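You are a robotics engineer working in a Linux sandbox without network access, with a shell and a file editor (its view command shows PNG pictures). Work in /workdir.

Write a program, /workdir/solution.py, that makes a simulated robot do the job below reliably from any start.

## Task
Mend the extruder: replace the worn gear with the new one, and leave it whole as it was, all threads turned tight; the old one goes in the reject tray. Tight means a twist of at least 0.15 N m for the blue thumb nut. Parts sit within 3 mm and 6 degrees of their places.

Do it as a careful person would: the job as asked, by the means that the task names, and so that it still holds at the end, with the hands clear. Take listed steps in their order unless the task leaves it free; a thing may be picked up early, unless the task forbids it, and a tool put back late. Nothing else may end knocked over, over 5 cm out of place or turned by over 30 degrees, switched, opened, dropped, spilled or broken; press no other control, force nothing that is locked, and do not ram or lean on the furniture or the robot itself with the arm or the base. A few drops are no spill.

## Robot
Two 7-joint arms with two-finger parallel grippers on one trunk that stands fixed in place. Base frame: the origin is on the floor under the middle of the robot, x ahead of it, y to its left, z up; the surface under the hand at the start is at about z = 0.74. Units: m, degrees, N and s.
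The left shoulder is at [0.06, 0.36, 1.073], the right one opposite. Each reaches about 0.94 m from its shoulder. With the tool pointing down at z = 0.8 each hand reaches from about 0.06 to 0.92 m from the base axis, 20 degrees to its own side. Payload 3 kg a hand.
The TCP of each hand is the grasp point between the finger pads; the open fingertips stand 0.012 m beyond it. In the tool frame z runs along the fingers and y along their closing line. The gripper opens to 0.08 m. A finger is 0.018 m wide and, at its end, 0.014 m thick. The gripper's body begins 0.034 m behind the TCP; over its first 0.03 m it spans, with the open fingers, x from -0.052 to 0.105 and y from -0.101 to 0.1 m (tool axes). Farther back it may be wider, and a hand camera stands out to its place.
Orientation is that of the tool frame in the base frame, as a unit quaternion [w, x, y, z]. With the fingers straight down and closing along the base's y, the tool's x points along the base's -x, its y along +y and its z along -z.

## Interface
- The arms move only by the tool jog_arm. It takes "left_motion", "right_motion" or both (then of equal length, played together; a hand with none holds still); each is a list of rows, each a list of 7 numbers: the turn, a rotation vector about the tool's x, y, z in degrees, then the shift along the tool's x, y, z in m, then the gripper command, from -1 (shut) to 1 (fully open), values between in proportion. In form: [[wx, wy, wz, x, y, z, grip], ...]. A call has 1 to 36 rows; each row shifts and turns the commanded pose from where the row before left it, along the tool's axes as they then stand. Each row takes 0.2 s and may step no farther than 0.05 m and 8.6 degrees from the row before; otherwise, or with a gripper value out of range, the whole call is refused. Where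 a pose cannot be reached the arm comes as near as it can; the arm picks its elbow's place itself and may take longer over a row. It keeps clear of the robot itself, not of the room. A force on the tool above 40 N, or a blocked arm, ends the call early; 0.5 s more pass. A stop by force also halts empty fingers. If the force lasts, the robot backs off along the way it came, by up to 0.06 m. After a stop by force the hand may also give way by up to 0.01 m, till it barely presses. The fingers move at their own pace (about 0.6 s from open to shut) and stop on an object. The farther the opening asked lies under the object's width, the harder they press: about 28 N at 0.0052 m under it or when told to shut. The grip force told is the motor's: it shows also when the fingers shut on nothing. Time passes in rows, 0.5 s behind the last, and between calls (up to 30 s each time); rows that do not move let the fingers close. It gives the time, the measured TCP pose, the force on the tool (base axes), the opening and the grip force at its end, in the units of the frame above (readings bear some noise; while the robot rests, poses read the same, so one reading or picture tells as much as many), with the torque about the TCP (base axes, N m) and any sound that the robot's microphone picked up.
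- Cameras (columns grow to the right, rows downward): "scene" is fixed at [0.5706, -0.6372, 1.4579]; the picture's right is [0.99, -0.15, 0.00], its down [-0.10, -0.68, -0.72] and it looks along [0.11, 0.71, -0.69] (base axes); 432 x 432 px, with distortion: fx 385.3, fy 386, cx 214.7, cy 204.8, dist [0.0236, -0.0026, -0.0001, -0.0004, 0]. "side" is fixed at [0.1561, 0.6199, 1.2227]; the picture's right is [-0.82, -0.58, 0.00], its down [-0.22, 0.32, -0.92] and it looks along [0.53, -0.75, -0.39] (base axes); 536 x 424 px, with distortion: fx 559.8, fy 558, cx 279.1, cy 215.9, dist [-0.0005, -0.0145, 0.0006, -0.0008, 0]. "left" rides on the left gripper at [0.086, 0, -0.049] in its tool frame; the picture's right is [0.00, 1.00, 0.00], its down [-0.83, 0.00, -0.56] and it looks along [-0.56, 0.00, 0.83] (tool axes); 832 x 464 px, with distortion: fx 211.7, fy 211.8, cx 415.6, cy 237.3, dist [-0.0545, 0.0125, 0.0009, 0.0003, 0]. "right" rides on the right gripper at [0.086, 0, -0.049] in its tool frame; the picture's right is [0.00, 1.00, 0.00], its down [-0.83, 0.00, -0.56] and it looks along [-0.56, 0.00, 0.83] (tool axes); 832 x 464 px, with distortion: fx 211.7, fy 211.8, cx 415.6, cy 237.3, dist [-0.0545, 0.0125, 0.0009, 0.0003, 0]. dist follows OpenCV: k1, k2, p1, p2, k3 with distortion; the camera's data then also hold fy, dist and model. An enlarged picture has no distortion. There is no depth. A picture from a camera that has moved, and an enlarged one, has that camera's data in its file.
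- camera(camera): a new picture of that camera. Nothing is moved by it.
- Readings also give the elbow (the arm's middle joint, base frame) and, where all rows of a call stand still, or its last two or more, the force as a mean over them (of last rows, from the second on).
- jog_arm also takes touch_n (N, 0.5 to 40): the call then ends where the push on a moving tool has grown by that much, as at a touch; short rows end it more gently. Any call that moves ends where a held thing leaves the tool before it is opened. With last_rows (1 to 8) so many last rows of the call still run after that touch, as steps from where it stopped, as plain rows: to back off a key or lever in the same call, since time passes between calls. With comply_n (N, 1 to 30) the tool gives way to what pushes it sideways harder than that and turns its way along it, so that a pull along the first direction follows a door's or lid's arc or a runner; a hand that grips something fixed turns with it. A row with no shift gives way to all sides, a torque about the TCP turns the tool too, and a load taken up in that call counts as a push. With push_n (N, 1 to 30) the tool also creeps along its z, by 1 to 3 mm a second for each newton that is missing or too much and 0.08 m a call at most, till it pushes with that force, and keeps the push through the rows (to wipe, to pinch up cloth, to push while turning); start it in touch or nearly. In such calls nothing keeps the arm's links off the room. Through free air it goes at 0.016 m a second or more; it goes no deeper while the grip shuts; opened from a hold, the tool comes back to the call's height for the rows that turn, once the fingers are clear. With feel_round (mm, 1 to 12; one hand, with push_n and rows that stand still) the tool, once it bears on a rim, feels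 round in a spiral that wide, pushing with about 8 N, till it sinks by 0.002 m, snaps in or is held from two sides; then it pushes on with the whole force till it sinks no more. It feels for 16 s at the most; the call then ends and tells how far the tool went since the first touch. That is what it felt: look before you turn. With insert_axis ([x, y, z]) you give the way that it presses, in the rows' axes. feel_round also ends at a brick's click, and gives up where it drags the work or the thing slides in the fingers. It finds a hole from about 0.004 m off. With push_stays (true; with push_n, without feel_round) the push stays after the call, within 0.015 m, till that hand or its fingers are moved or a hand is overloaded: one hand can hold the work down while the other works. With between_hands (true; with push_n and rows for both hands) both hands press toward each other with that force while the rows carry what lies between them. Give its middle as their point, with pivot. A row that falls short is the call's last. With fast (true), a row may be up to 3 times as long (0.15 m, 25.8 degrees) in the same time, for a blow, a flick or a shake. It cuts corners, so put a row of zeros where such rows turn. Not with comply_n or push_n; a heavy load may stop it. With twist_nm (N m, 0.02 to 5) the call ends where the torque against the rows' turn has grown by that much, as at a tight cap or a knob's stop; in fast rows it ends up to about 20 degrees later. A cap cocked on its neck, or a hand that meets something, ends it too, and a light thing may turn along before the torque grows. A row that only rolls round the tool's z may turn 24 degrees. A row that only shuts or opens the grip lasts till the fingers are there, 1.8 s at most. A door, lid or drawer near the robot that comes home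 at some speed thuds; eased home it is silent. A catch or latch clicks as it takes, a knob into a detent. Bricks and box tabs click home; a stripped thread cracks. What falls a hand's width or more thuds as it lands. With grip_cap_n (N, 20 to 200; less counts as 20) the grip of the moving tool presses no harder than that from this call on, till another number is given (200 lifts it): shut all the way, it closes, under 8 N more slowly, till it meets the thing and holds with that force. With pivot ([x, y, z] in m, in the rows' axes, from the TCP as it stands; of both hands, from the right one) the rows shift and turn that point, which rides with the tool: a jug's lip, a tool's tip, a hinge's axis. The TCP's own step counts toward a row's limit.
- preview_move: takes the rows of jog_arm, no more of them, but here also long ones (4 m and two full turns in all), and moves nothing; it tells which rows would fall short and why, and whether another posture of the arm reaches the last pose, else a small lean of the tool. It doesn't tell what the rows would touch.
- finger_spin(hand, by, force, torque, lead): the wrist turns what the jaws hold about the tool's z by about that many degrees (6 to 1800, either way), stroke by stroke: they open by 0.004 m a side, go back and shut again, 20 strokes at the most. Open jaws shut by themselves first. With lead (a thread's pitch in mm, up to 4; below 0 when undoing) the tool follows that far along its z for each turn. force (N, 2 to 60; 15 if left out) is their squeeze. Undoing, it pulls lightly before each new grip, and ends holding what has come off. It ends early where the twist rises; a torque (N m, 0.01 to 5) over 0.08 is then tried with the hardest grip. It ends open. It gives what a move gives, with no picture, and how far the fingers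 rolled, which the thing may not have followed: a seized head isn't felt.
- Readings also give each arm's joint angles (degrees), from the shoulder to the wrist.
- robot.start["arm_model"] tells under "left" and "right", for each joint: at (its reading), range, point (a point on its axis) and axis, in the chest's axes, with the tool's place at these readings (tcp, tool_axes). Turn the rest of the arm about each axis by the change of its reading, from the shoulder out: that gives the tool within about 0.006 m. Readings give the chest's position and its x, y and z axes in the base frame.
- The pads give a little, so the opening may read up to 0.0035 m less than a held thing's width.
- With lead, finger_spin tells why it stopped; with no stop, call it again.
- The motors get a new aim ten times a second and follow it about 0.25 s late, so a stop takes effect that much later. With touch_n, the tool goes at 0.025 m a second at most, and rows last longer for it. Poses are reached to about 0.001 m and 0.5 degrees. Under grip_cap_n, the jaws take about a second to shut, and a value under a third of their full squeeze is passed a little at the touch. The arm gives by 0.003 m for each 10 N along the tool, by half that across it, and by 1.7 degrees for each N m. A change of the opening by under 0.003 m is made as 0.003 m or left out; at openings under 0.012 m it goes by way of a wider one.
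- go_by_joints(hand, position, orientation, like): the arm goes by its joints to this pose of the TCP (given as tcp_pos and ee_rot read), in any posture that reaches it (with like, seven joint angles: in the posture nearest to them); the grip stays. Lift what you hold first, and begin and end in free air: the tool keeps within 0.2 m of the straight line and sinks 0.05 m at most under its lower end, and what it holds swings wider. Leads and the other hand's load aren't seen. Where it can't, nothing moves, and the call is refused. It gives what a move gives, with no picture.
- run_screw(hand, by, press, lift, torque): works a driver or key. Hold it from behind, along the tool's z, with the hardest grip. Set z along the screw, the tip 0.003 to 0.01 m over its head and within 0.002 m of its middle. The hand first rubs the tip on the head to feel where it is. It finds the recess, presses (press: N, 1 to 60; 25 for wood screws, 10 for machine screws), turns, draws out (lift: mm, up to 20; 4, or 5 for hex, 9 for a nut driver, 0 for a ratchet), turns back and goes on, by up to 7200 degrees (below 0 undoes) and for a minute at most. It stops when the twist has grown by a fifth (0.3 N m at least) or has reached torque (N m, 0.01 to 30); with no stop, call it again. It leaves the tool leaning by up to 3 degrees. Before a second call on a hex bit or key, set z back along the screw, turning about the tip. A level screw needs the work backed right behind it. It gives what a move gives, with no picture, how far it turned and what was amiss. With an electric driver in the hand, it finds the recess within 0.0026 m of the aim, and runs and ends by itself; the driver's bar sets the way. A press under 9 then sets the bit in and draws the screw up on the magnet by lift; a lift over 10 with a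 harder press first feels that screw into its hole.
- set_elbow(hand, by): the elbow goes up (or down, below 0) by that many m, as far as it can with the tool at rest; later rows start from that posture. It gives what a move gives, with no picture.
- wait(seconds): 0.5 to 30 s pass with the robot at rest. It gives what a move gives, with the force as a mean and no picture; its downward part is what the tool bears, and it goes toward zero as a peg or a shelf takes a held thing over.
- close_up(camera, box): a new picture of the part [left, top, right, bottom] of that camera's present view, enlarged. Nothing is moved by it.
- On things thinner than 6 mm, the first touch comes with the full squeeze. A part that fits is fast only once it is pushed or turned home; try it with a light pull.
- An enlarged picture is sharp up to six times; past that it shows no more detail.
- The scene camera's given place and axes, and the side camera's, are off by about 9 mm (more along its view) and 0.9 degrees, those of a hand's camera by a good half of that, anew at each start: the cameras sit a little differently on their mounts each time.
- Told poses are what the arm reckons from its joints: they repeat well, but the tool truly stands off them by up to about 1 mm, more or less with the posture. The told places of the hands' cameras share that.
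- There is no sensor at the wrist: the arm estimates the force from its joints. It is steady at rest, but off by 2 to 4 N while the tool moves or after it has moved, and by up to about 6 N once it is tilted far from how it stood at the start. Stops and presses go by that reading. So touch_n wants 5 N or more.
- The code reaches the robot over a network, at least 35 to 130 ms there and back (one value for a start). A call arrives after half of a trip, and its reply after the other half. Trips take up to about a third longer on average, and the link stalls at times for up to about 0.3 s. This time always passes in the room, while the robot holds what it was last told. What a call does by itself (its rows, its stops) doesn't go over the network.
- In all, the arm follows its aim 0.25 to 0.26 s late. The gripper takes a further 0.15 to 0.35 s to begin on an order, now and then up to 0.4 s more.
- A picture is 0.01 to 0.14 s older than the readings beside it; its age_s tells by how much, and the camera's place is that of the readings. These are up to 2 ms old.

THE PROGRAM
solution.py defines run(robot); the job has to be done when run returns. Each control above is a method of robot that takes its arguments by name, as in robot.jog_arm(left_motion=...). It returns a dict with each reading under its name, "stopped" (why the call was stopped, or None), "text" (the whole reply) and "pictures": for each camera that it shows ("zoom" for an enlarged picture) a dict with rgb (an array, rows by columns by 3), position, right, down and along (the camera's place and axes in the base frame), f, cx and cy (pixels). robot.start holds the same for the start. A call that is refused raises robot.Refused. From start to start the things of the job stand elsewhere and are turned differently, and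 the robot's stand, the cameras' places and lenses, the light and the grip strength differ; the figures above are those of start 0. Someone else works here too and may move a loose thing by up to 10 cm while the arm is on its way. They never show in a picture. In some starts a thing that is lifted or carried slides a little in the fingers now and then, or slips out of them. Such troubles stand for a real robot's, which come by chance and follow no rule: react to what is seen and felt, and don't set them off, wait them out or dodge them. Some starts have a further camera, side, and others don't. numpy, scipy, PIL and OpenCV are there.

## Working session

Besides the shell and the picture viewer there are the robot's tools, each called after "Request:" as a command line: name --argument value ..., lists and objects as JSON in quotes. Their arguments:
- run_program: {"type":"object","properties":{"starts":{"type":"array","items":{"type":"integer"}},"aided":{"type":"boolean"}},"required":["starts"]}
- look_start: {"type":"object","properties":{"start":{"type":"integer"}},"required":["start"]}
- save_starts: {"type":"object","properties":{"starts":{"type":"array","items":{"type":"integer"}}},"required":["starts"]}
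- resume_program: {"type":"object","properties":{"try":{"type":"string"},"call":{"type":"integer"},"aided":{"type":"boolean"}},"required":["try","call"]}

Start 0 reads:
time_s: 0.0
left_tcp_pos: [0.5955, 0.315, 1.0993]
left_ee_rot: [0.0, -0.001, 1.0, 0.0]
left_wrist_force: [0.0, 0.0, 0.0]
left_moment: [0.0, 0.0, 0.0]
left_opening: 0.08
left_finger_force: 0.0
left_joint angles: [4.4, -2.9, 0.4, 117.7, 0.0, 65.2, 4.8]
left_elbow: [0.1259, 0.3539, 1.393]
right_tcp_pos: [0.5352, -0.1952, 1.051]
right_ee_rot: [0.0, 0.0, 1.0, 0.0]
right_wrist_force: [0.0, 0.0, 0.0]
right_moment: [0.0, 0.0, 0.0]
right_opening: 0.08
right_finger_force: 0.1
right_joint angles: [13.4, -6.4, 5.5, 129.1, 0.7, 57.2, 18.5]
right_elbow: [0.104, -0.3412, 1.396]
chest position: [-0.0, 0.0001, 1.073]
chest axes: [[1.0, 0.0004, 0.0], [-0.0004, 1.0, 0.0], [0.0, 0.0, 1.0]]
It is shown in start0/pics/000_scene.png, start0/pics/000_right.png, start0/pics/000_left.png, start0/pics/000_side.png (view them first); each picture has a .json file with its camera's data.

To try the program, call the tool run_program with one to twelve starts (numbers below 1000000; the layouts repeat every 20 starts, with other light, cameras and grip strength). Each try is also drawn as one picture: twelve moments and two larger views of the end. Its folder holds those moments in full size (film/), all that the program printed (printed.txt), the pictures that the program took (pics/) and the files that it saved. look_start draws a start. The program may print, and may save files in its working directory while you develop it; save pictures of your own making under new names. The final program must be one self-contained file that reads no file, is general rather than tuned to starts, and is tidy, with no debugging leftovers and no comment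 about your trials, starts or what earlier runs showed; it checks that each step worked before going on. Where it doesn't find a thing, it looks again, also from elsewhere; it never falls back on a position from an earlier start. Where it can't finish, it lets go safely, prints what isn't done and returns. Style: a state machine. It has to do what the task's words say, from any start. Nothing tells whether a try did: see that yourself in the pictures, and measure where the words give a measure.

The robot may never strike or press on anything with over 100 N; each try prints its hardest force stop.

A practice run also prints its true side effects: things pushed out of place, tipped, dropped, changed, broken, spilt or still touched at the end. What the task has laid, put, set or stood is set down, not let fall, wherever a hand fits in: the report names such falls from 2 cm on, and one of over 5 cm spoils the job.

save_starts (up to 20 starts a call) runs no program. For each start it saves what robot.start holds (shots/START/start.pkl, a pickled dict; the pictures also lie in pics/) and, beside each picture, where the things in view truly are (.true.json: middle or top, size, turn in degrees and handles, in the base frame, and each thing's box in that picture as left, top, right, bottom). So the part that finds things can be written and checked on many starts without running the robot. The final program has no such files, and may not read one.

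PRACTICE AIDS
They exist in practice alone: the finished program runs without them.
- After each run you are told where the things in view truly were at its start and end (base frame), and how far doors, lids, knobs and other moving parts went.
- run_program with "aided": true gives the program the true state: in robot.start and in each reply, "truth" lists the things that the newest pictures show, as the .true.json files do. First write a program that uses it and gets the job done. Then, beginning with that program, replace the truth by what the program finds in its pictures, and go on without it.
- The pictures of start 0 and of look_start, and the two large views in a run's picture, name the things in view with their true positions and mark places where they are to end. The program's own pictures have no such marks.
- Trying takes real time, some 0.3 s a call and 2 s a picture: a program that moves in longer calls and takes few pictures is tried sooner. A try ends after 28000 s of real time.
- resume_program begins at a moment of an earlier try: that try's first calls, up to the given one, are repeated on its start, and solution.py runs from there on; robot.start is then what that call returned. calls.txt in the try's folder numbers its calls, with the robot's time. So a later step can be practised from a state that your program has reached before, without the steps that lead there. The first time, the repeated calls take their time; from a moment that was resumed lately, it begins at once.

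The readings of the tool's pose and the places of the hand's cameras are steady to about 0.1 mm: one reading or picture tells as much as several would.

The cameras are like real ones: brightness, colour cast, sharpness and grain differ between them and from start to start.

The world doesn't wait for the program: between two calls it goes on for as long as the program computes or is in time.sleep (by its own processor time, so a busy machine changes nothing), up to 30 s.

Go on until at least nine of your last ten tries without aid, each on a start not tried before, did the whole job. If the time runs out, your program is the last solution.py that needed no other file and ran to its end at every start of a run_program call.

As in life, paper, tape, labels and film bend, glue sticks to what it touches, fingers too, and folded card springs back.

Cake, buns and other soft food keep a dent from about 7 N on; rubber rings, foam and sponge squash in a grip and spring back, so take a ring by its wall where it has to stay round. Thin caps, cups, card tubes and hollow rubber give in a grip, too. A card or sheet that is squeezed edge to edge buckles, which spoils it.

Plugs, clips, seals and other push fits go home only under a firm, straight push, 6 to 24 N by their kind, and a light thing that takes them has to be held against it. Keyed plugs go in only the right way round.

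```bash
cd /workdir; ls -laR . | head -50; for f in start0/pics/*.json; do echo $f; cat $f; echo; done; nproc; free -g; python3 -c "import cv2, scipy, numpy; print(cv2.__version__, scipy.__version__, numpy.__version__)"
```

```text
.:
total 16
drwxr-xr-x  4 agent agent 4096 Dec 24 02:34 .
drwxr-xr-x 22 root  root  4096 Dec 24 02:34 ..
drwxr-xr-x  2 agent agent 4096 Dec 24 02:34 pics
drwxr-xr-x  3 agent agent 4096 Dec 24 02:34 start0

./pics:
total 8
drwxr-xr-x 2 agent agent 4096 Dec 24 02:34 .
drwxr-xr-x 4 agent agent 4096 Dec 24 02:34 ..

./start0:
total 12
drwxr-xr-x 3 agent agent 4096 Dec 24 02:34 .
drwxr-xr-x 4 agent agent 4096 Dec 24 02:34 ..
drwxr-xr-x 2 agent agent 4096 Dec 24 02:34 pics

./start0/pics:
total 1436
drwxr-xr-x 2 agent agent   4096 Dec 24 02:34 .
drwxr-xr-x 3 agent agent   4096 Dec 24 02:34 ..
-rw-r--r-- 1 agent agent    273 Jan  1  1970 000_left.json
-rw-r--r-- 1 agent agent 426935 Jan  1  1970 000_left.png
-rw-r--r-- 1 agent agent    271 Jan  1  1970 000_right.json
-rw-r--r-- 1 agent agent 483221 Jan  1  1970 000_right.png
-rw-r--r-- 1 agent agent    278 Jan  1  1970 000_scene.json
-rw-r--r-- 1 agent agent 235956 Jan  1  1970 000_scene.png
-rw-r--r-- 1 agent agent    278 Jan  1  1970 000_side.json
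-rw-r--r-- 1 agent agent 292719 Jan  1  1970 000_side.png
start0/pics/000_left.json
{"position": [0.5096, 0.3152, 1.1482], "right": [-0.001, 1.0, 0.0018], "down": [0.8276, -0.0001, 0.5613], "along": [0.5613, 0.0021, -0.8276], "f": 211.7, "cx": 415.6, "cy": 237.3, "fy": 211.8, "dist": [-0.0545, 0.0125, 0.0009, 0.0003, 0], "model": "radial", "age_s": 0.086}
start0/pics/000_right.json
{"position": [0.45, -0.1941, 1.099], "right": [-0.001, 1.0, 0.0017], "down": [0.8274, -0.0001, 0.5617], "along": [0.5617, 0.0019, -0.8274], "f": 211.7, "cx": 415.6, "cy": 237.3, "fy": 211.8, "dist": [-0.0545, 0.0125, 0.0009, 0.0003, 0], "model": "radial", "age_s": 0.084}
start0/pics/000_scene.json
{"position": [0.5706, -0.6372, 1.4579], "right": [0.9891, -0.1474, 0.0], "down": [-0.1018, -0.6834, -0.7229], "along": [0.1066, 0.715, -0.6909], "f": 385.3, "cx": 214.7, "cy": 204.8, "fy": 386.0, "dist": [0.0236, -0.0026, -0.0001, -0.0004, 0], "model": "radial", "age_s": 0.094}
start0/pics/000_side.json
{"position": [0.1561, 0.6199, 1.2227], "right": [-0.8174, -0.576, 0.0], "down": [-0.2227, 0.3161, -0.9222], "along": [0.5312, -0.7539, -0.3866], "f": 559.8, "cx": 279.1, "cy": 215.9, "fy": 558.0, "dist": [-0.0005, -0.0145, 0.0006, -0.0008, 0], "model": "radial", "age_s": 0.105}
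2
               total        used        free      shared  buff/cache   available
Mem:               3           0           3           0           0           3
Swap:              0           0           0
4.12.0 1.16.1 2.3.5
```

View /workdir/start0/pics/000_scene.png

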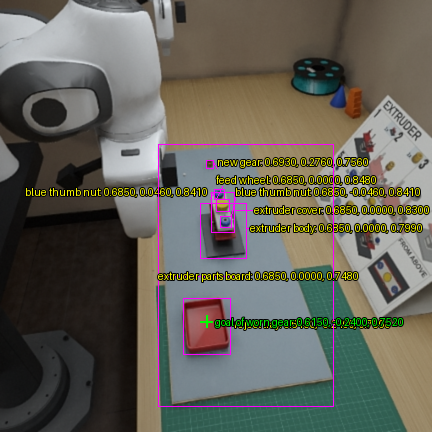

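View /workdir/start0/pics/000_right.png

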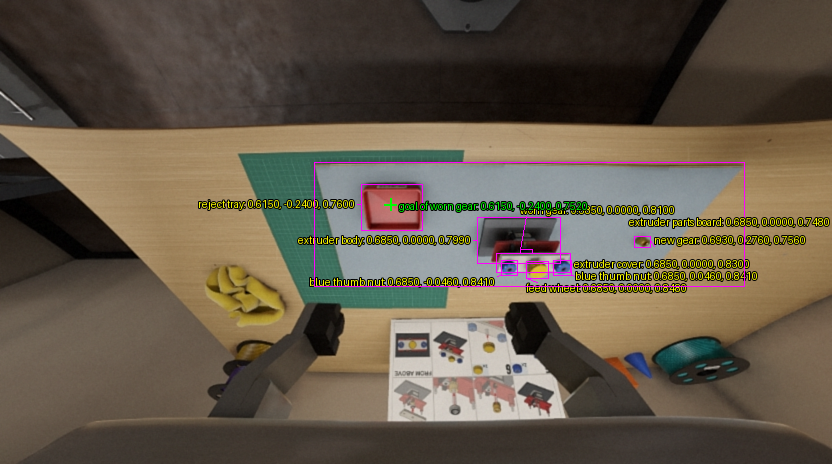

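View /workdir/start0/pics/000_left.png

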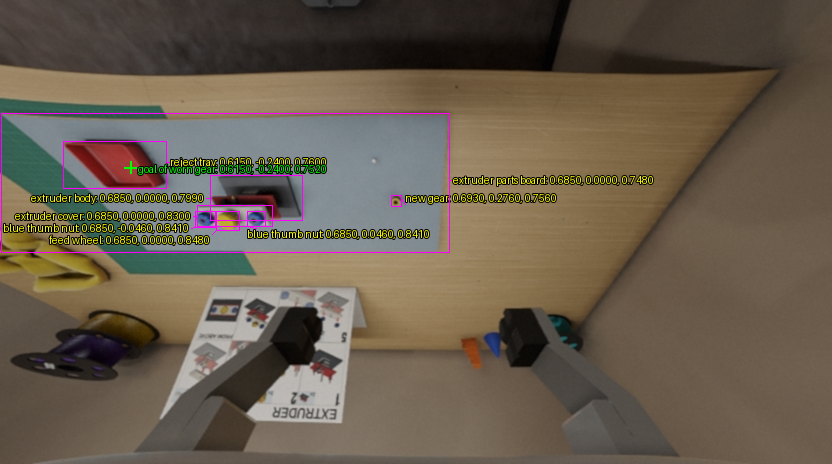

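View /workdir/start0/pics/000_side.png

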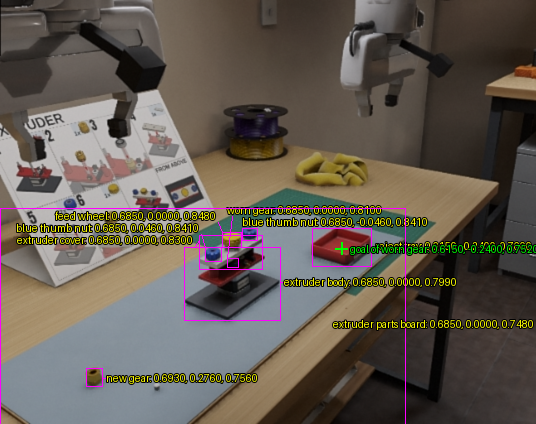

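Request:
save_starts --starts '[0,1,2,3,4,5,6,7,8,9,10,11,12,13,14,15,16,17,18,19]'

```text
shots/0: start.pkl, pics/000_scene.true.json, pics/000_right.true.json, pics/000_left.true.json, pics/000_side.true.json
shots/1: start.pkl, pics/000_scene.true.json, pics/000_right.true.json, pics/000_left.true.json, pics/000_side.true.json
shots/2: start.pkl, pics/000_scene.true.json, pics/000_right.true.json, pics/000_left.true.json, pics/000_side.true.json
shots/3: start.pkl, pics/000_scene.true.json, pics/000_right.true.json, pics/000_left.true.json, pics/000_side.true.json
shots/4: start.pkl, pics/000_scene.true.json, pics/000_right.true.json, pics/000_left.true.json, pics/000_side.true.json
shots/5: start.pkl, pics/000_scene.true.json, pics/000_right.true.json, pics/000_left.true.json, pics/000_side.true.json
shots/6: start.pkl, pics/000_scene.true.json, pics/000_right.true.json, pics/000_left.true.json, pics/000_side.true.json
shots/7: start.pkl, pics/000_scene.true.json, pics/000_right.true.json, pics/000_left.true.json, pics/000_side.true.json
shots/8: start.pkl, pics/000_scene.true.json, pics/000_right.true.json, pics/000_left.true.json, pics/000_side.true.json
shots/9: start.pkl, pics/000_scene.true.json, pics/000_right.true.json, pics/000_left.true.json, pics/000_side.true.json
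shots/10: start.pkl, pics/000_scene.true.json, pics/000_right.true.json, pics/000_left.true.json, pics/000_side.true.json
shots/11: start.pkl, pics/000_scene.true.json, pics/000_right.true.json, pics/000_left.true.json, pics/000_side.true.json
shots/12: start.pkl, pics/000_scene.true.json, pics/000_right.true.json, pics/000_left.true.json, pics/000_side.true.json
shots/13: start.pkl, pics/000_scene.true.json, pics/000_right.true.json, pics/000_left.true.json, pics/000_side.true.json
shots/14: start.pkl, pics/000_scene.true.json, pics/000_right.true.json, pics/000_left.true.json, pics/000_side.true.json
shots/15: start.pkl, pics/000_scene.true.json, pics/000_right.true.json, pics/000_left.true.json, pics/000_side.true.json
shots/16: start.pkl, pics/000_scene.true.json, pics/000_right.true.json, pics/000_left.true.json, pics/000_side.true.json
shots/17: start.pkl, pics/000_scene.true.json, pics/000_right.true.json, pics/000_left.true.json, pics/000_side.true.json
shots/18: start.pkl, pics/000_scene.true.json, pics/000_right.true.json, pics/000_left.true.json, pics/000_side.true.json
shots/19: start.pkl, pics/000_scene.true.json, pics/000_right.true.json, pics/000_left.true.json, pics/000_side.true.json
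```

```bash
cd /workdir; ls shots/0 shots/0/pics; cat shots/0/pics/000_right.true.json; echo; python3 -c "
import pickle
d=pickle.load(open('shots/0/start.pkl','rb'))
for k,v in d.items():
    if k=='pictures':
        for c,p in v.items(): print(c,{a:(b if a!='rgb' else b.shape) for a,b in p.items()})
    else: print(k,repr(v))
"
```

```text
shots/0:
pics
start.pkl

shots/0/pics:
000_left.json
000_left.png
000_left.true.json
000_right.json
000_right.png
000_right.true.json
000_scene.json
000_scene.png
000_scene.true.json
000_side.json
000_side.png
000_side.true.json
{"time_s": 0.0, "things": [{"name": "new gear", "centre": [0.693, 0.276, 0.756], "size": [0.018, 0.018, 0.016], "yaw": 31.0, "tilt": 0, "foot_top_z": [0.748, 0.764], "box": [634, 236, 650, 247]}, {"name": "extruder cover", "centre": [0.685, 0.0, 0.83], "size": [0.116, 0.036, 0.008], "yaw": -90.0, "tilt": 0, "foot_top_z": [0.826, 0.834], "box": [496, 253, 570, 272]}, {"name": "blue thumb nut", "centre": [0.685, 0.046, 0.841], "size": [0.024, 0.024, 0.014], "yaw": -90.0, "tilt": 0, "foot_top_z": [0.834, 0.848], "box": [553, 260, 571, 275]}, {"name": "blue thumb nut", "centre": [0.685, -0.046, 0.841], "size": [0.024, 0.024, 0.014], "yaw": -90.0, "tilt": 0, "foot_top_z": [0.834, 0.848], "box": [501, 260, 517, 275]}, {"name": "feed wheel", "centre": [0.685, 0.0, 0.848], "size": [0.03, 0.03, 0.014], "yaw": -90.0, "tilt": 0, "foot_top_z": [0.841, 0.855], "box": [526, 261, 548, 278]}, {"name": "worn gear", "centre": [0.685, 0.0, 0.81], "size": [0.018, 0.018, 0.016], "yaw": -90.0, "tilt": 0, "foot_top_z": [0.802, 0.818], "box": [520, 249, 532, 253]}, {"name": "scrap", "top": [0.615, -0.24, 0.752], "size": [0.094, 0.074], "yaw": -90.0}, {"name": "reject tray", "centre": [0.615, -0.24, 0.76], "size": [0.1, 0.08, 0.025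], "yaw": -90.0, "tilt": 0, "foot_top_z": [0.748, 0.773], "box": [361, 184, 422, 230]}, {"name": "extruder body", "centre": [0.685, 0.0, 0.799], "size": [0.14, 0.09, 0.103], "yaw": -90.0, "tilt": 0, "foot_top_z": [0.748, 0.851], "box": [477, 217, 560, 263]}, {"name": "extruder parts board", "centre": [0.685, 0.0, 0.748], "size": [0.74, 0.29, 0.016], "yaw": -90.0, "tilt": 0, "foot_top_z": [0.74, 0.756], "box": [314, 162, 744, 286]}]}
stopped None
text 'time_s: 0.0\nleft_tcp_pos: [0.5955, 0.315, 1.0993]\nleft_ee_rot: [0.0, -0.001, 1.0, 0.0]\nleft_wrist_force: [0.0, 0.0, 0.0]\nleft_moment: [0.0, 0.0, 0.0]\nleft_opening: 0.08\nleft_finger_force: 0.0\nleft_joint angles: [4.4, -2.9, 0.4, 117.7, 0.0, 65.2, 4.8]\nleft_elbow: [0.1259, 0.3539, 1.393]\nright_tcp_pos: [0.5352, -0.1952, 1.051]\nright_ee_rot: [0.0, 0.0, 1.0, 0.0]\nright_wrist_force: [0.0, 0.0, 0.0]\nright_moment: [0.0, 0.0, 0.0]\nright_opening: 0.08\nright_finger_force: 0.1\nright_joint angles: [13.4, -6.4, 5.5, 129.1, 0.7, 57.2, 18.5]\nright_elbow: [0.104, -0.3412, 1.396]\nchest position: [-0.0, 0.0001, 1.073]\nchest axes: [[1.0, 0.0004, 0.0], [-0.0004, 1.0, 0.0], [0.0, 0.0, 1.0]]'
time_s 0.0
left_tcp_pos [0.5955, 0.315, 1.0993]
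left_ee_rot [0.0, -0.001, 1.0, 0.0]
left_wrist_force [0.0, 0.0, 0.0]
left_moment [0.0, 0.0, 0.0]
left_opening 0.08
left_finger_force 0.0
left_joint angles [4.4, -2.9, 0.4, 117.7, 0.0, 65.2, 4.8]
left_elbow [0.1259, 0.3539, 1.393]
right_tcp_pos [0.5352, -0.1952, 1.051]
right_ee_rot [0.0, 0.0, 1.0, 0.0]
right_wrist_force [0.0, 0.0, 0.0]
right_moment [0.0, 0.0, 0.0]
right_opening 0.08
right_finger_force 0.1
right_joint angles [13.4, -6.4, 5.5, 129.1, 0.7, 57.2, 18.5]
right_elbow [0.104, -0.3412, 1.396]
chest position [-0.0, 0.0001, 1.073]
chest axes [[1.0, 0.0004, 0.0], [-0.0004, 1.0, 0.0], [0.0, 0.0, 1.0]]
scene {'position': array([ 0.5706, -0.6372,  1.4579]), 'right': array([ 0.9891, -0.1474,  0.    ]), 'down': array([-0.1018, -0.6834, -0.7229]), 'along': array([ 0.1066,  0.715 , -0.6909]), 'f': 385.3, 'cx': 214.7, 'cy': 204.8, 'fy': 386.0, 'dist': array([ 0.0236, -0.0026, -0.0001, -0.0004,  0.    ]), 'model': 'radial', 'age_s': 0.094, 'rgb': (432, 432, 3)}
right {'position': array([ 0.45  , -0.1941,  1.099 ]), 'right': array([-0.001 ,  1.    ,  0.0017]), 'down': array([ 8.274e-01, -1.000e-04,  5.617e-01]), 'along': array([ 0.5617,  0.0019, -0.8274]), 'f': 211.7, 'cx': 415.6, 'cy': 237.3, 'fy': 211.8, 'dist': array([-0.0545,  0.0125,  0.0009,  0.0003,  0.    ]), 'model': 'radial', 'age_s': 0.084, 'rgb': (464, 832, 3)}
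left {'position': array([0.5096, 0.3152, 1.1482]), 'right': array([-0.001 ,  1.    ,  0.0018]), 'down': array([ 8.276e-01, -1.000e-04,  5.613e-01]), 'along': array([ 0.5613,  0.0021, -0.8276]), 'f': 211.7, 'cx': 415.6, 'cy': 237.3, 'fy': 211.8, 'dist': array([-0.0545,  0.0125,  0.0009,  0.0003,  0.    ]), 'model': 'radial', 'age_s': 0.086, 'rgb': (464, 832, 3)}
side {'position': array([0.1561, 0.6199, 1.2227]), 'right': array([-0.8174, -0.576 ,  0.    ]), 'down': array([-0.2227,  0.3161, -0.9222]), 'along': array([ 0.5312, -0.7539, -0.3866]), 'f': 559.8, 'cx': 279.1, 'cy': 215.9, 'fy': 558.0, 'dist': array([-0.0005, -0.0145,  0.0006, -0.0008,  0.    ]), 'model': 'radial', 'age_s': 0.105, 'rgb': (424, 536, 3)}
arm_model {'left': {'at': [4.44, -2.89, 0.38, 117.71, 0.02, 65.21, 4.84], 'range': [[-164.0, 164.0], [-99.0, 99.0], [-164.0, 164.0], [6.0, 174.0], [-164.0, 164.0], [-33.0, 179.0], [-209.0, 119.0]], 'point': [[0.06, 0.36, 0.0], [0.06, 0.36, 0.0], [0.0441, 0.3612, 0.3156], [0.1262, 0.3543, 0.3198], [0.508, 0.3222, 0.2335], [0.508, 0.3222, 0.2335], [0.5957, 0.3148, 0.1264]], 'axis': [[0.0, 0.0, -1.0], [0.0774, 0.997, 0.0], [0.0503, -0.0039, -0.9987], [0.0839, 0.9965, 0.0003], [-0.9045, 0.076, 0.4197], [0.0838, 0.9965, 0.0], [0.0005, 0.0, 1.0]], 'slides': [False, False, False, False, False, False, False], 'tcp': [0.5956, 0.3148, 0.0264], 'tool_axes': [[-1.0, -0.0006, 0.0005], [-0.0006, 1.0, 0.0], [-0.0005, 0.0, -1.0]]}, 'right': {'at': [13.43, -6.35, 5.53, 129.08, 0.73, 57.25, 18.51], 'range': [[-164.0, 164.0], [-99.0, 99.0], [-164.0, 164.0], [6.0, 174.0], [-164.0, 164.0], [-33.0, 179.0], [-209.0, 119.0]], 'point': [[0.06, -0.36, 0.0], [0.06, -0.36, 0.0], [0.026, -0.3681, 0.3141], [0.1035, -0.3414, 0.3231], [0.4517, -0.2236, 0.1848], [0.4517, -0.2236, 0.1848], [0.5351,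 -0.1956, 0.0778]], 'axis': [[0.0, 0.0, 1.0], [-0.2322, 0.9727, 0.0], [-0.1077, -0.0257, 0.9939], [-0.3244, 0.9459, -0.0107], [0.7974, 0.2673, -0.541], [-0.3179, 0.9481, 0.0], [0.0001, 0.0, -1.0]], 'slides': [False, False, False, False, False, False, False], 'tcp': [0.5351, -0.1956, -0.0222], 'tool_axes': [[-1.0, -0.0004, 0.0], [-0.0004, 1.0, 0.0], [0.0001, 0.0, -1.0]]}}
```

```bash
cd /workdir; cat > /tmp/ls.py <<'E'
import pickle, json, glob
for s in range(20):
    d=pickle.load(open(f'shots/{s}/start.pkl','rb'))
    th={}
    for f in glob.glob(f'shots/{s}/pics/*.true.json'):
        for t in json.load(open(f))['things']:
            th[(t['name'],tuple(t.get('centre',t.get('top'))))]=t
    print('==',s,list(d['pictures']),d['left_tcp_pos'],d['right_tcp_pos'],d['chest position'],d['chest axes'][0], d['left_ee_rot'], d['right_ee_rot'])
    for k,t in sorted(th.items()):
        print('   ',k,t['size'],t['yaw'],t.get('tilt'))
E
python3 /tmp/ls.py
```

```text
== 0 ['scene', 'right', 'left', 'side'] [0.5955, 0.315, 1.0993] [0.5352, -0.1952, 1.051] [-0.0, 0.0001, 1.073] [1.0, 0.0004, 0.0] [0.0, -0.001, 1.0, 0.0] [0.0, 0.0, 1.0, 0.0]
    ('blue thumb nut', (0.685, -0.046, 0.841)) [0.024, 0.024, 0.014] -90.0 0
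    ('blue thumb nut', (0.685, 0.046, 0.841)) [0.024, 0.024, 0.014] -90.0 0
    ('extruder body', (0.685, 0.0, 0.799)) [0.14, 0.09, 0.103] -90.0 0
    ('extruder cover', (0.685, 0.0, 0.83)) [0.116, 0.036, 0.008] -90.0 0
    ('extruder parts board', (0.685, 0.0, 0.748)) [0.74, 0.29, 0.016] -90.0 0
    ('feed wheel', (0.685, 0.0, 0.848)) [0.03, 0.03, 0.014] -90.0 0
    ('new gear', (0.693, 0.276, 0.756)) [0.018, 0.018, 0.016] 31.0 0
    ('reject tray', (0.615, -0.24, 0.76)) [0.1, 0.08, 0.025] -90.0 0
    ('scrap', (0.615, -0.24, 0.752)) [0.094, 0.074] -90.0 None
    ('worn gear', (0.685, 0.0, 0.81)) [0.018, 0.018, 0.016] -90.0 0
== 1 ['scene', 'right', 'left', 'side'] [0.5412, 0.2396, 1.0323] [0.5241, -0.1858, 1.0588] [0.0, 0.0001, 1.073] [1.0, 0.0, 0.0] [0.0, -0.001, 1.0, -0.001] [0.0, 0.0, 1.0, 0.0]
    ('blue thumb nut', (0.585, 0.004, 0.841)) [0.024, 0.024, 0.014] -90.0 0
    ('blue thumb nut', (0.585, 0.096, 0.841)) [0.024, 0.024, 0.014] -90.0 0
    ('extruder body', (0.585, 0.05, 0.799)) [0.14, 0.09, 0.103] -90.0 0
    ('extruder cover', (0.585, 0.05, 0.83)) [0.116, 0.036, 0.008] -90.0 0
    ('extruder leaflet', (0.896, 0.137, 0.873)) [0.42, 0.193, 0.265] -84.0 0
    ('extruder parts board', (0.585, 0.05, 0.748)) [0.74, 0.29, 0.016] -90.0 0
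    ('feed wheel', (0.585, 0.05, 0.848)) [0.03, 0.03, 0.014] -90.0 0
    ('new gear', (0.622, 0.253, 0.756)) [0.018, 0.018, 0.016] 105.0 0
    ('reject tray', (0.556, -0.089, 0.76)) [0.1, 0.08, 0.025] -175.0 0
    ('scrap', (0.556, -0.089, 0.752)) [0.094, 0.074] -175.0 None
    ('worn gear', (0.585, 0.05, 0.81)) [0.018, 0.018, 0.016] -90.0 0
== 2 ['scene', 'right', 'left', 'side'] [0.5719, 0.1231, 1.027] [0.5394, -0.3031, 1.0897] [-0.0, -0.0002, 1.0732] [1.0, 0.0, 0.0] [0.0, 0.0, 1.0, 0.0] [0.0, -0.001, 1.0, 0.0]
    ('blue thumb nut', (0.635, -0.096, 0.841)) [0.024, 0.024, 0.014] -90.0 0
    ('blue thumb nut', (0.635, -0.004, 0.841)) [0.024, 0.024, 0.014] -90.0 0
    ('extruder body', (0.635, -0.05, 0.799)) [0.14, 0.09, 0.103] -90.0 0
    ('extruder cover', (0.635, -0.05, 0.83)) [0.116, 0.036, 0.008] -90.0 0
    ('extruder parts board', (0.635, -0.05, 0.748)) [0.74, 0.29, 0.016] -90.0 0
    ('feed wheel', (0.635, -0.05, 0.848)) [0.03, 0.03, 0.014] -90.0 0
    ('new gear', (0.645, 0.184, 0.756)) [0.018, 0.018, 0.016] -171.0 0
    ('reject tray', (0.565, -0.29, 0.76)) [0.1, 0.08, 0.025] -90.0 0
    ('scrap', (0.565, -0.29, 0.752)) [0.094, 0.074] -90.0 None
    ('worn gear', (0.635, -0.05, 0.81)) [0.018, 0.018, 0.016] -90.0 0
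== 3 ['scene', 'right', 'left', 'side'] [0.6196, 0.216, 1.1072] [0.5837, -0.2551, 1.0846] [-0.0, -0.0, 1.073] [1.0, 0.0004, 0.0] [0.0, -0.001, 1.0, 0.0] [-0.001, 0.0, 1.0, 0.0]
    ('blue thumb nut', (0.535, -0.046, 0.841)) [0.024, 0.024, 0.014] -90.0 0
    ('blue thumb nut', (0.535, 0.046, 0.841)) [0.024, 0.024, 0.014] -90.0 0
    ('extruder body', (0.535, 0.0, 0.799)) [0.14, 0.09, 0.103] -90.0 0
    ('extruder cover', (0.535, 0.0, 0.83)) [0.116, 0.036, 0.008] -90.0 0
    ('extruder leaflet', (0.882, -0.065, 0.873)) [0.42, 0.193, 0.265] -102.0 0
    ('extruder parts board', (0.535, 0.0, 0.748)) [0.74, 0.29, 0.016] -90.0 0
    ('feed wheel', (0.535, 0.0, 0.848)) [0.03, 0.03, 0.014] -90.0 0
    ('new gear', (0.567, 0.199, 0.756)) [0.018, 0.018, 0.016] -53.0 0
    ('reject tray', (0.529, -0.136, 0.76)) [0.1, 0.08, 0.025] -169.0 0
    ('scrap', (0.529, -0.136, 0.752)) [0.094, 0.074] -169.0 None
    ('worn gear', (0.535, 0.0, 0.81)) [0.018, 0.018, 0.016] -90.0 0
== 4 ['scene', 'right', 'left', 'side'] [0.4449, 0.3033, 1.1065] [0.6592, -0.1273, 1.0667] [-0.0, 0.0, 1.073] [1.0, 0.0, 0.0] [0.0, 0.0, 1.0, 0.0] [0.0, 0.0, 1.0, 0.0]
    ('blue thumb nut', (0.485, 0.054, 0.841)) [0.024, 0.024, 0.014] -90.0 0
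    ('blue thumb nut', (0.485, 0.146, 0.841)) [0.024, 0.024, 0.014] -90.0 0
    ('extruder body', (0.485, 0.1, 0.799)) [0.14, 0.09, 0.103] -90.0 0
    ('extruder cover', (0.485, 0.1, 0.83)) [0.116, 0.036, 0.008] -90.0 0
    ('extruder leaflet', (0.812, 0.062, 0.873)) [0.42, 0.193, 0.265] -94.0 0
    ('extruder parts board', (0.485, 0.1, 0.748)) [0.74, 0.29, 0.016] -90.0 0
    ('feed wheel', (0.485, 0.1, 0.848)) [0.03, 0.03, 0.014] -90.0 0
    ('new gear', (0.434, 0.259, 0.756)) [0.018, 0.018, 0.016] 33.0 0
    ('reject tray', (0.415, -0.14, 0.76)) [0.1, 0.08, 0.025] -90.0 0
    ('scrap', (0.415, -0.14, 0.752)) [0.094, 0.074] -90.0 None
    ('worn gear', (0.485, 0.1, 0.81)) [0.018, 0.018, 0.016] -90.0 0
== 5 ['scene', 'right', 'left', 'side'] [0.5385, 0.3353, 1.0219] [0.6244, -0.1118, 1.0978] [0.0, 0.0001, 1.0731] [1.0, 0.0004, 0.0] [0.0, -0.001, 1.0, 0.0] [0.0, -0.001, 1.0, 0.0]
    ('blue thumb nut', (0.685, 0.054, 0.841)) [0.024, 0.024, 0.014] -90.0 0
    ('blue thumb nut', (0.685, 0.146, 0.841)) [0.024, 0.024, 0.014] -90.0 0
    ('extruder body', (0.685, 0.1, 0.799)) [0.14, 0.09, 0.103] -90.0 0
    ('extruder cover', (0.685, 0.1, 0.83)) [0.116, 0.036, 0.008] -90.0 0
    ('extruder parts board', (0.685, 0.1, 0.748)) [0.74, 0.29, 0.016] -90.0 0
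    ('feed wheel', (0.685, 0.1, 0.848)) [0.03, 0.03, 0.014] -90.0 0
    ('new gear', (0.59, 0.284, 0.756)) [0.018, 0.018, 0.016] 14.0 0
    ('reject tray', (0.615, -0.14, 0.76)) [0.1, 0.08, 0.025] -90.0 0
    ('scrap', (0.615, -0.14, 0.752)) [0.094, 0.074] -90.0 None
    ('worn gear', (0.685, 0.1, 0.81)) [0.018, 0.018, 0.016] -90.0 0
== 6 ['scene', 'right', 'left', 'side'] [0.5858, 0.2466, 1.0799] [0.629, -0.2853, 1.0678] [0.0, -0.0001, 1.073] [1.0, 0.0, 0.0] [-0.001, -0.001, 1.0, 0.0] [0.0, 0.0, 1.0, 0.0]
    ('blue thumb nut', (0.635, 0.004, 0.841)) [0.024, 0.024, 0.014] -90.0 0
    ('blue thumb nut', (0.635, 0.096, 0.841)) [0.024, 0.024, 0.014] -90.0 0
    ('extruder body', (0.635, 0.05, 0.799)) [0.14, 0.09, 0.103] -90.0 0
    ('extruder cover', (0.635, 0.05, 0.83)) [0.116, 0.036, 0.008] -90.0 0
    ('extruder parts board', (0.635, 0.05, 0.748)) [0.74, 0.29, 0.016] -90.0 0
    ('feed wheel', (0.635, 0.05, 0.848)) [0.03, 0.03, 0.014] -90.0 0
    ('new gear', (0.637, 0.267, 0.756)) [0.018, 0.018, 0.016] 135.0 0
    ('reject tray', (0.565, -0.19, 0.76)) [0.1, 0.08, 0.025] -90.0 0
    ('scrap', (0.565, -0.19, 0.752)) [0.094, 0.074] -90.0 None
    ('worn gear', (0.635, 0.05, 0.81)) [0.018, 0.018, 0.016] -90.0 0
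== 7 ['scene', 'right', 'left', 'side'] [0.5908, 0.2556, 1.0258] [0.5904, -0.1798, 1.0931] [-0.0001, -0.0002, 1.073] [1.0, 0.0004, 0.0] [0.0, 0.0, 1.0, 0.0] [0.0, -0.003, 1.0, -0.001]
    ('blue thumb nut', (0.685, 0.004, 0.841)) [0.024, 0.024, 0.014] -90.0 0
    ('blue thumb nut', (0.685, 0.096, 0.841)) [0.024, 0.024, 0.014] -90.0 0
    ('extruder body', (0.685, 0.05, 0.799)) [0.14, 0.09, 0.103] -90.0 0
    ('extruder cover', (0.685, 0.05, 0.83)) [0.116, 0.036, 0.008] -90.0 0
    ('extruder parts board', (0.685, 0.05, 0.748)) [0.74, 0.29, 0.016] -90.0 0
    ('feed wheel', (0.685, 0.05, 0.848)) [0.03, 0.03, 0.014] -90.0 0
    ('new gear', (0.579, 0.307, 0.756)) [0.018, 0.018, 0.016] -80.0 0
    ('reject tray', (0.615, -0.19, 0.76)) [0.1, 0.08, 0.025] -90.0 0
    ('scrap', (0.615, -0.19, 0.752)) [0.094, 0.074] -90.0 None
    ('worn gear', (0.685, 0.05, 0.81)) [0.018, 0.018, 0.016] -90.0 0
== 8 ['scene', 'right', 'left', 'side'] [0.4298, 0.3002, 1.0138] [0.4062, -0.0604, 1.0661] [-0.0001, 0.0, 1.0729] [1.0, 0.0, 0.0] [0.0, -0.001, 1.0, 0.0] [0.0, 0.0, 1.0, 0.001]
    ('blue thumb nut', (0.485, 0.054, 0.841)) [0.024, 0.024, 0.014] -90.0 0
    ('blue thumb nut', (0.485, 0.146, 0.841)) [0.024, 0.024, 0.014] -90.0 0
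    ('extruder body', (0.485, 0.1, 0.799)) [0.14, 0.09, 0.103] -90.0 0
    ('extruder cover', (0.485, 0.1, 0.83)) [0.116, 0.036, 0.008] -90.0 0
    ('extruder parts board', (0.485, 0.1, 0.748)) [0.74, 0.29, 0.016] -90.0 0
    ('feed wheel', (0.485, 0.1, 0.848)) [0.03, 0.03, 0.014] -90.0 0
    ('new gear', (0.47, 0.343, 0.756)) [0.018, 0.018, 0.016] 92.0 0
    ('reject tray', (0.468, -0.035, 0.76)) [0.1, 0.08, 0.025] -164.0 0
    ('scrap', (0.468, -0.035, 0.752)) [0.094, 0.074] -164.0 None
    ('worn gear', (0.485, 0.1, 0.81)) [0.018, 0.018, 0.016] -90.0 0
== 9 ['scene', 'right', 'left', 'side'] [0.4908, 0.3771, 1.0661] [0.4079, -0.047, 1.087] [0.0, 0.0001, 1.0728] [1.0, 0.0, 0.0] [0.0, -0.001, 1.0, 0.0] [0.0, 0.0, 1.0, 0.0]
    ('blue thumb nut', (0.535, 0.104, 0.841)) [0.024, 0.024, 0.014] -90.0 0
    ('blue thumb nut', (0.535, 0.196, 0.841)) [0.024, 0.024, 0.014] -90.0 0
    ('extruder body', (0.535, 0.15, 0.799)) [0.14, 0.09, 0.103] -90.0 0
    ('extruder cover', (0.535, 0.15, 0.83)) [0.116, 0.036, 0.008] -90.0 0
    ('extruder parts board', (0.535, 0.15, 0.748)) [0.74, 0.29, 0.016] -90.0 0
    ('feed wheel', (0.535, 0.15, 0.848)) [0.03, 0.03, 0.014] -90.0 0
    ('new gear', (0.546, 0.339, 0.756)) [0.018, 0.018, 0.016] -22.0 0
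    ('reject tray', (0.465, -0.09, 0.76)) [0.1, 0.08, 0.025] -90.0 0
    ('scrap', (0.465, -0.09, 0.752)) [0.094, 0.074] -90.0 None
    ('worn gear', (0.535, 0.15, 0.81)) [0.018, 0.018, 0.016] -90.0 0
== 10 ['scene', 'right', 'left', 'side'] [0.4262, 0.3576, 1.0459] [0.4816, -0.0578, 1.0176] [0.0, 0.0, 1.073] [1.0, 0.0004, 0.0] [0.0, 0.0, 1.0, 0.0] [0.0, -0.001, 1.0, 0.0]
    ('blue thumb nut', (0.585, 0.104, 0.841)) [0.024, 0.024, 0.014] -90.0 0
    ('blue thumb nut', (0.585, 0.196, 0.841)) [0.024, 0.024, 0.014] -90.0 0
    ('extruder body', (0.585, 0.15, 0.799)) [0.14, 0.09, 0.103] -90.0 0
    ('extruder cover', (0.585, 0.15, 0.83)) [0.116, 0.036, 0.008] -90.0 0
    ('extruder parts board', (0.585, 0.15, 0.748)) [0.74, 0.29, 0.016] -90.0 0
    ('feed wheel', (0.585, 0.15, 0.848)) [0.03, 0.03, 0.014] -90.0 0
    ('new gear', (0.621, 0.334, 0.756)) [0.018, 0.018, 0.016] -155.0 0
    ('reject tray', (0.515, -0.09, 0.76)) [0.1, 0.08, 0.025] -90.0 0
    ('scrap', (0.515, -0.09, 0.752)) [0.094, 0.074] -90.0 None
    ('worn gear', (0.585, 0.15, 0.81)) [0.018, 0.018, 0.016] -90.0 0
== 11 ['scene', 'right', 'left', 'side'] [0.5423, 0.3885, 1.032] [0.6036, -0.185, 1.045] [-0.0001, -0.0001, 1.073] [1.0, 0.0, 0.0] [0.0, 0.0, 1.0, 0.0] [-0.001, 0.001, 1.0, 0.001]
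    ('blue thumb nut', (0.585, 0.054, 0.841)) [0.024, 0.024, 0.014] -90.0 0
    ('blue thumb nut', (0.585, 0.146, 0.841)) [0.024, 0.024, 0.014] -90.0 0
    ('extruder body', (0.585, 0.1, 0.799)) [0.14, 0.09, 0.103] -90.0 0
    ('extruder cover', (0.585, 0.1, 0.83)) [0.116, 0.036, 0.008] -90.0 0
    ('extruder parts board', (0.585, 0.1, 0.748)) [0.74, 0.29, 0.016] -90.0 0
    ('feed wheel', (0.585, 0.1, 0.848)) [0.03, 0.03, 0.014] -90.0 0
    ('new gear', (0.539, 0.295, 0.756)) [0.018, 0.018, 0.016] -132.0 0
    ('reject tray', (0.515, -0.14, 0.76)) [0.1, 0.08, 0.025] -90.0 0
    ('scrap', (0.515, -0.14, 0.752)) [0.094, 0.074] -90.0 None
    ('worn gear', (0.585, 0.1, 0.81)) [0.018, 0.018, 0.016] -90.0 0
== 12 ['scene', 'right', 'left', 'side'] [0.5938, 0.2492, 1.1126] [0.5446, -0.2662, 1.0669] [-0.0, -0.0, 1.073] [1.0, 0.0004, 0.0] [0.0, 0.0, 1.0, 0.0] [0.0, -0.001, 1.0, 0.0]
    ('blue thumb nut', (0.635, -0.046, 0.841)) [0.024, 0.024, 0.014] -90.0 0
    ('blue thumb nut', (0.635, 0.046, 0.841)) [0.024, 0.024, 0.014] -90.0 0
    ('extruder body', (0.635, 0.0, 0.799)) [0.14, 0.09, 0.103] -90.0 0
    ('extruder cover', (0.635, 0.0, 0.83)) [0.116, 0.036, 0.008] -90.0 0
    ('extruder parts board', (0.635, 0.0, 0.748)) [0.74, 0.29, 0.016] -90.0 0
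    ('feed wheel', (0.635, 0.0, 0.848)) [0.03, 0.03, 0.014] -90.0 0
    ('new gear', (0.672, 0.179, 0.756)) [0.018, 0.018, 0.016] 93.0 0
    ('reject tray', (0.565, -0.24, 0.76)) [0.1, 0.08, 0.025] -90.0 0
    ('scrap', (0.565, -0.24, 0.752)) [0.094, 0.074] -90.0 None
    ('worn gear', (0.635, 0.0, 0.81)) [0.018, 0.018, 0.016] -90.0 0
== 13 ['scene', 'right', 'left', 'side'] [0.5289, 0.3191, 1.0885] [0.6735, -0.1527, 1.011] [0.0001, 0.0, 1.073] [1.0, 0.0, 0.0] [0.0, 0.0, 1.0, 0.0] [0.0, 0.0, 1.0, 0.0]
    ('blue thumb nut', (0.635, 0.104, 0.841)) [0.024, 0.024, 0.014] -90.0 0
    ('blue thumb nut', (0.635, 0.196, 0.841)) [0.024, 0.024, 0.014] -90.0 0
    ('extruder body', (0.635, 0.15, 0.799)) [0.14, 0.09, 0.103] -90.0 0
    ('extruder cover', (0.635, 0.15, 0.83)) [0.116, 0.036, 0.008] -90.0 0
    ('extruder leaflet', (0.989, 0.095, 0.873)) [0.42, 0.193, 0.265] -73.0 0
    ('extruder parts board', (0.635, 0.15, 0.748)) [0.74, 0.29, 0.016] -90.0 0
    ('feed wheel', (0.635, 0.15, 0.848)) [0.03, 0.03, 0.014] -90.0 0
    ('new gear', (0.664, 0.392, 0.756)) [0.018, 0.018, 0.016] 123.0 0
    ('reject tray', (0.565, -0.09, 0.76)) [0.1, 0.08, 0.025] -90.0 0
    ('scrap', (0.565, -0.09, 0.752)) [0.094, 0.074] -90.0 NoneTraceback (most recent call last):
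  File "/tmp/ls.py", line 10, in <module>
    print('   ',k,t['size'],t['yaw'],t.get('tilt'))
                  ~^^^^^^^^
KeyError: 'size'
```

```bash
cd /workdir; mkdir -p my; python3 -c "
from PIL import Image
import pickle
import numpy as np
ims=[pickle.load(open(f'shots/{s}/start.pkl','rb'))['pictures']['scene']['rgb'] for s in range(20)]
print([i.shape for i in ims])
W=Image.new('RGB',(432*5,432*4))
for i,im in enumerate(ims): W.paste(Image.fromarray(im),((i%5)*432,(i//5)*432))
W.save('my/scenes.png')
ims=[pickle.load(open(f'shots/{s}/start.pkl','rb'))['pictures']['right']['rgb'] for s in range(20)]
W=Image.new('RGB',(832*3,464*4))
for i,im in enumerate(ims[:12]): W.paste(Image.fromarray(im),((i%3)*832,(i//3)*464))
W.save('my/rights.png')
"
```

```text
[(432, 432, 3), (432, 432, 3), (432, 432, 3), (432, 432, 3), (432, 432, 3), (432, 432, 3), (432, 432, 3), (432, 432, 3), (432, 432, 3), (432, 432, 3), (432, 432, 3), (432, 432, 3), (432, 432, 3), (432, 432, 3), (432, 432, 3), (432, 432, 3), (432, 432, 3), (432, 432, 3), (432, 432, 3), (432, 432, 3)]
```

```bash
cd /workdir; cat > /tmp/ls.py <<'E'
import pickle, json, glob
for s in range(13,20):
    d=pickle.load(open(f'shots/{s}/start.pkl','rb'))
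    th={}
    for f in glob.glob(f'shots/{s}/pics/*.true.json'):
        for t in json.load(open(f))['things']:
            th[(t['name'],tuple(t.get('centre',t.get('top',[]))))]=t
    print('==',s,list(d['pictures']),d['left_tcp_pos'],d['right_tcp_pos'])
    for k,t in sorted(th.items()):
        if k[0] in ('extruder body','new gear','reject tray','extruder leaflet'): print('   ',k,t.get('yaw'))
        elif 'size' not in t: print(t)
E
python3 /tmp/ls.py
```

```text
== 13 ['scene', 'right', 'left', 'side'] [0.5289, 0.3191, 1.0885] [0.6735, -0.1527, 1.011]
    ('extruder body', (0.635, 0.15, 0.799)) -90.0
    ('extruder leaflet', (0.989, 0.095, 0.873)) -73.0
    ('new gear', (0.664, 0.392, 0.756)) 123.0
    ('reject tray', (0.565, -0.09, 0.76)) -90.0
{'name': 'yellow cloth', 'centre': [0.809, -0.481, 0.761], 'corners': [[0.727, -0.529, 0.741], [0.858, -0.595, 0.742], [0.893, -0.427, 0.743], [0.806, -0.399, 0.743]], 'top_z': 0.817, 'own_corners': [[0.752, -0.545, 0.741], [0.727, -0.478, 0.741], [0.882, -0.49, 0.741], [0.858, -0.595, 0.742]], 'lies_open': 0.24, 'box': [38, 237, 160, 300]}
== 14 ['scene', 'right', 'left', 'side'] [0.6221, 0.2825, 1.0616] [0.5904, -0.2271, 1.1047]
    ('extruder body', (0.685, 0.0, 0.799)) -90.0
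    ('new gear', (0.661, 0.264, 0.756)) -45.0
    ('reject tray', (0.615, -0.24, 0.76)) -90.0
== 15 ['scene', 'right', 'left', 'side'] [0.5271, 0.2169, 1.042] [0.5804, -0.2269, 1.0284]
    ('extruder body', (0.585, 0.0, 0.799)) -90.0
    ('extruder leaflet', (0.878, 0.09, 0.873)) -86.0
    ('new gear', (0.641, 0.171, 0.756)) -130.0
    ('reject tray', (0.515, -0.24, 0.76)) -90.0
== 16 ['scene', 'right', 'left', 'side'] [0.5013, 0.3626, 1.009] [0.6675, -0.1608, 1.0605]
    ('extruder body', (0.485, 0.1, 0.799)) -90.0
    ('extruder leaflet', (0.845, 0.172, 0.873)) -74.0
    ('new gear', (0.462, 0.307, 0.756)) -108.0
    ('reject tray', (0.415, -0.14, 0.76)) -90.0
== 17 ['scene', 'right', 'left', 'side'] [0.5169, 0.1891, 1.1085] [0.5465, -0.3083, 1.036]
    ('extruder body', (0.635, 0.0, 0.799)) -90.0
    ('new gear', (0.697, 0.157, 0.756)) 5.0
    ('reject tray', (0.565, -0.24, 0.76)) -90.0
== 18 ['scene', 'right', 'left', 'side'] [0.5933, 0.3577, 1.092] [0.5528, -0.1144, 1.043]
    ('extruder body', (0.635, 0.15, 0.799)) -90.0
    ('new gear', (0.596, 0.37, 0.756)) -152.0
    ('reject tray', (0.565, -0.09, 0.76)) -90.0
== 19 ['scene', 'right', 'left', 'side'] [0.5038, 0.395, 1.0259] [0.5787, -0.1367, 1.0997]
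    ('extruder body', (0.635, 0.15, 0.799)) -90.0
    ('new gear', (0.594, 0.34, 0.756)) -94.0
    ('reject tray', (0.565, -0.09, 0.76)) -90.0
```

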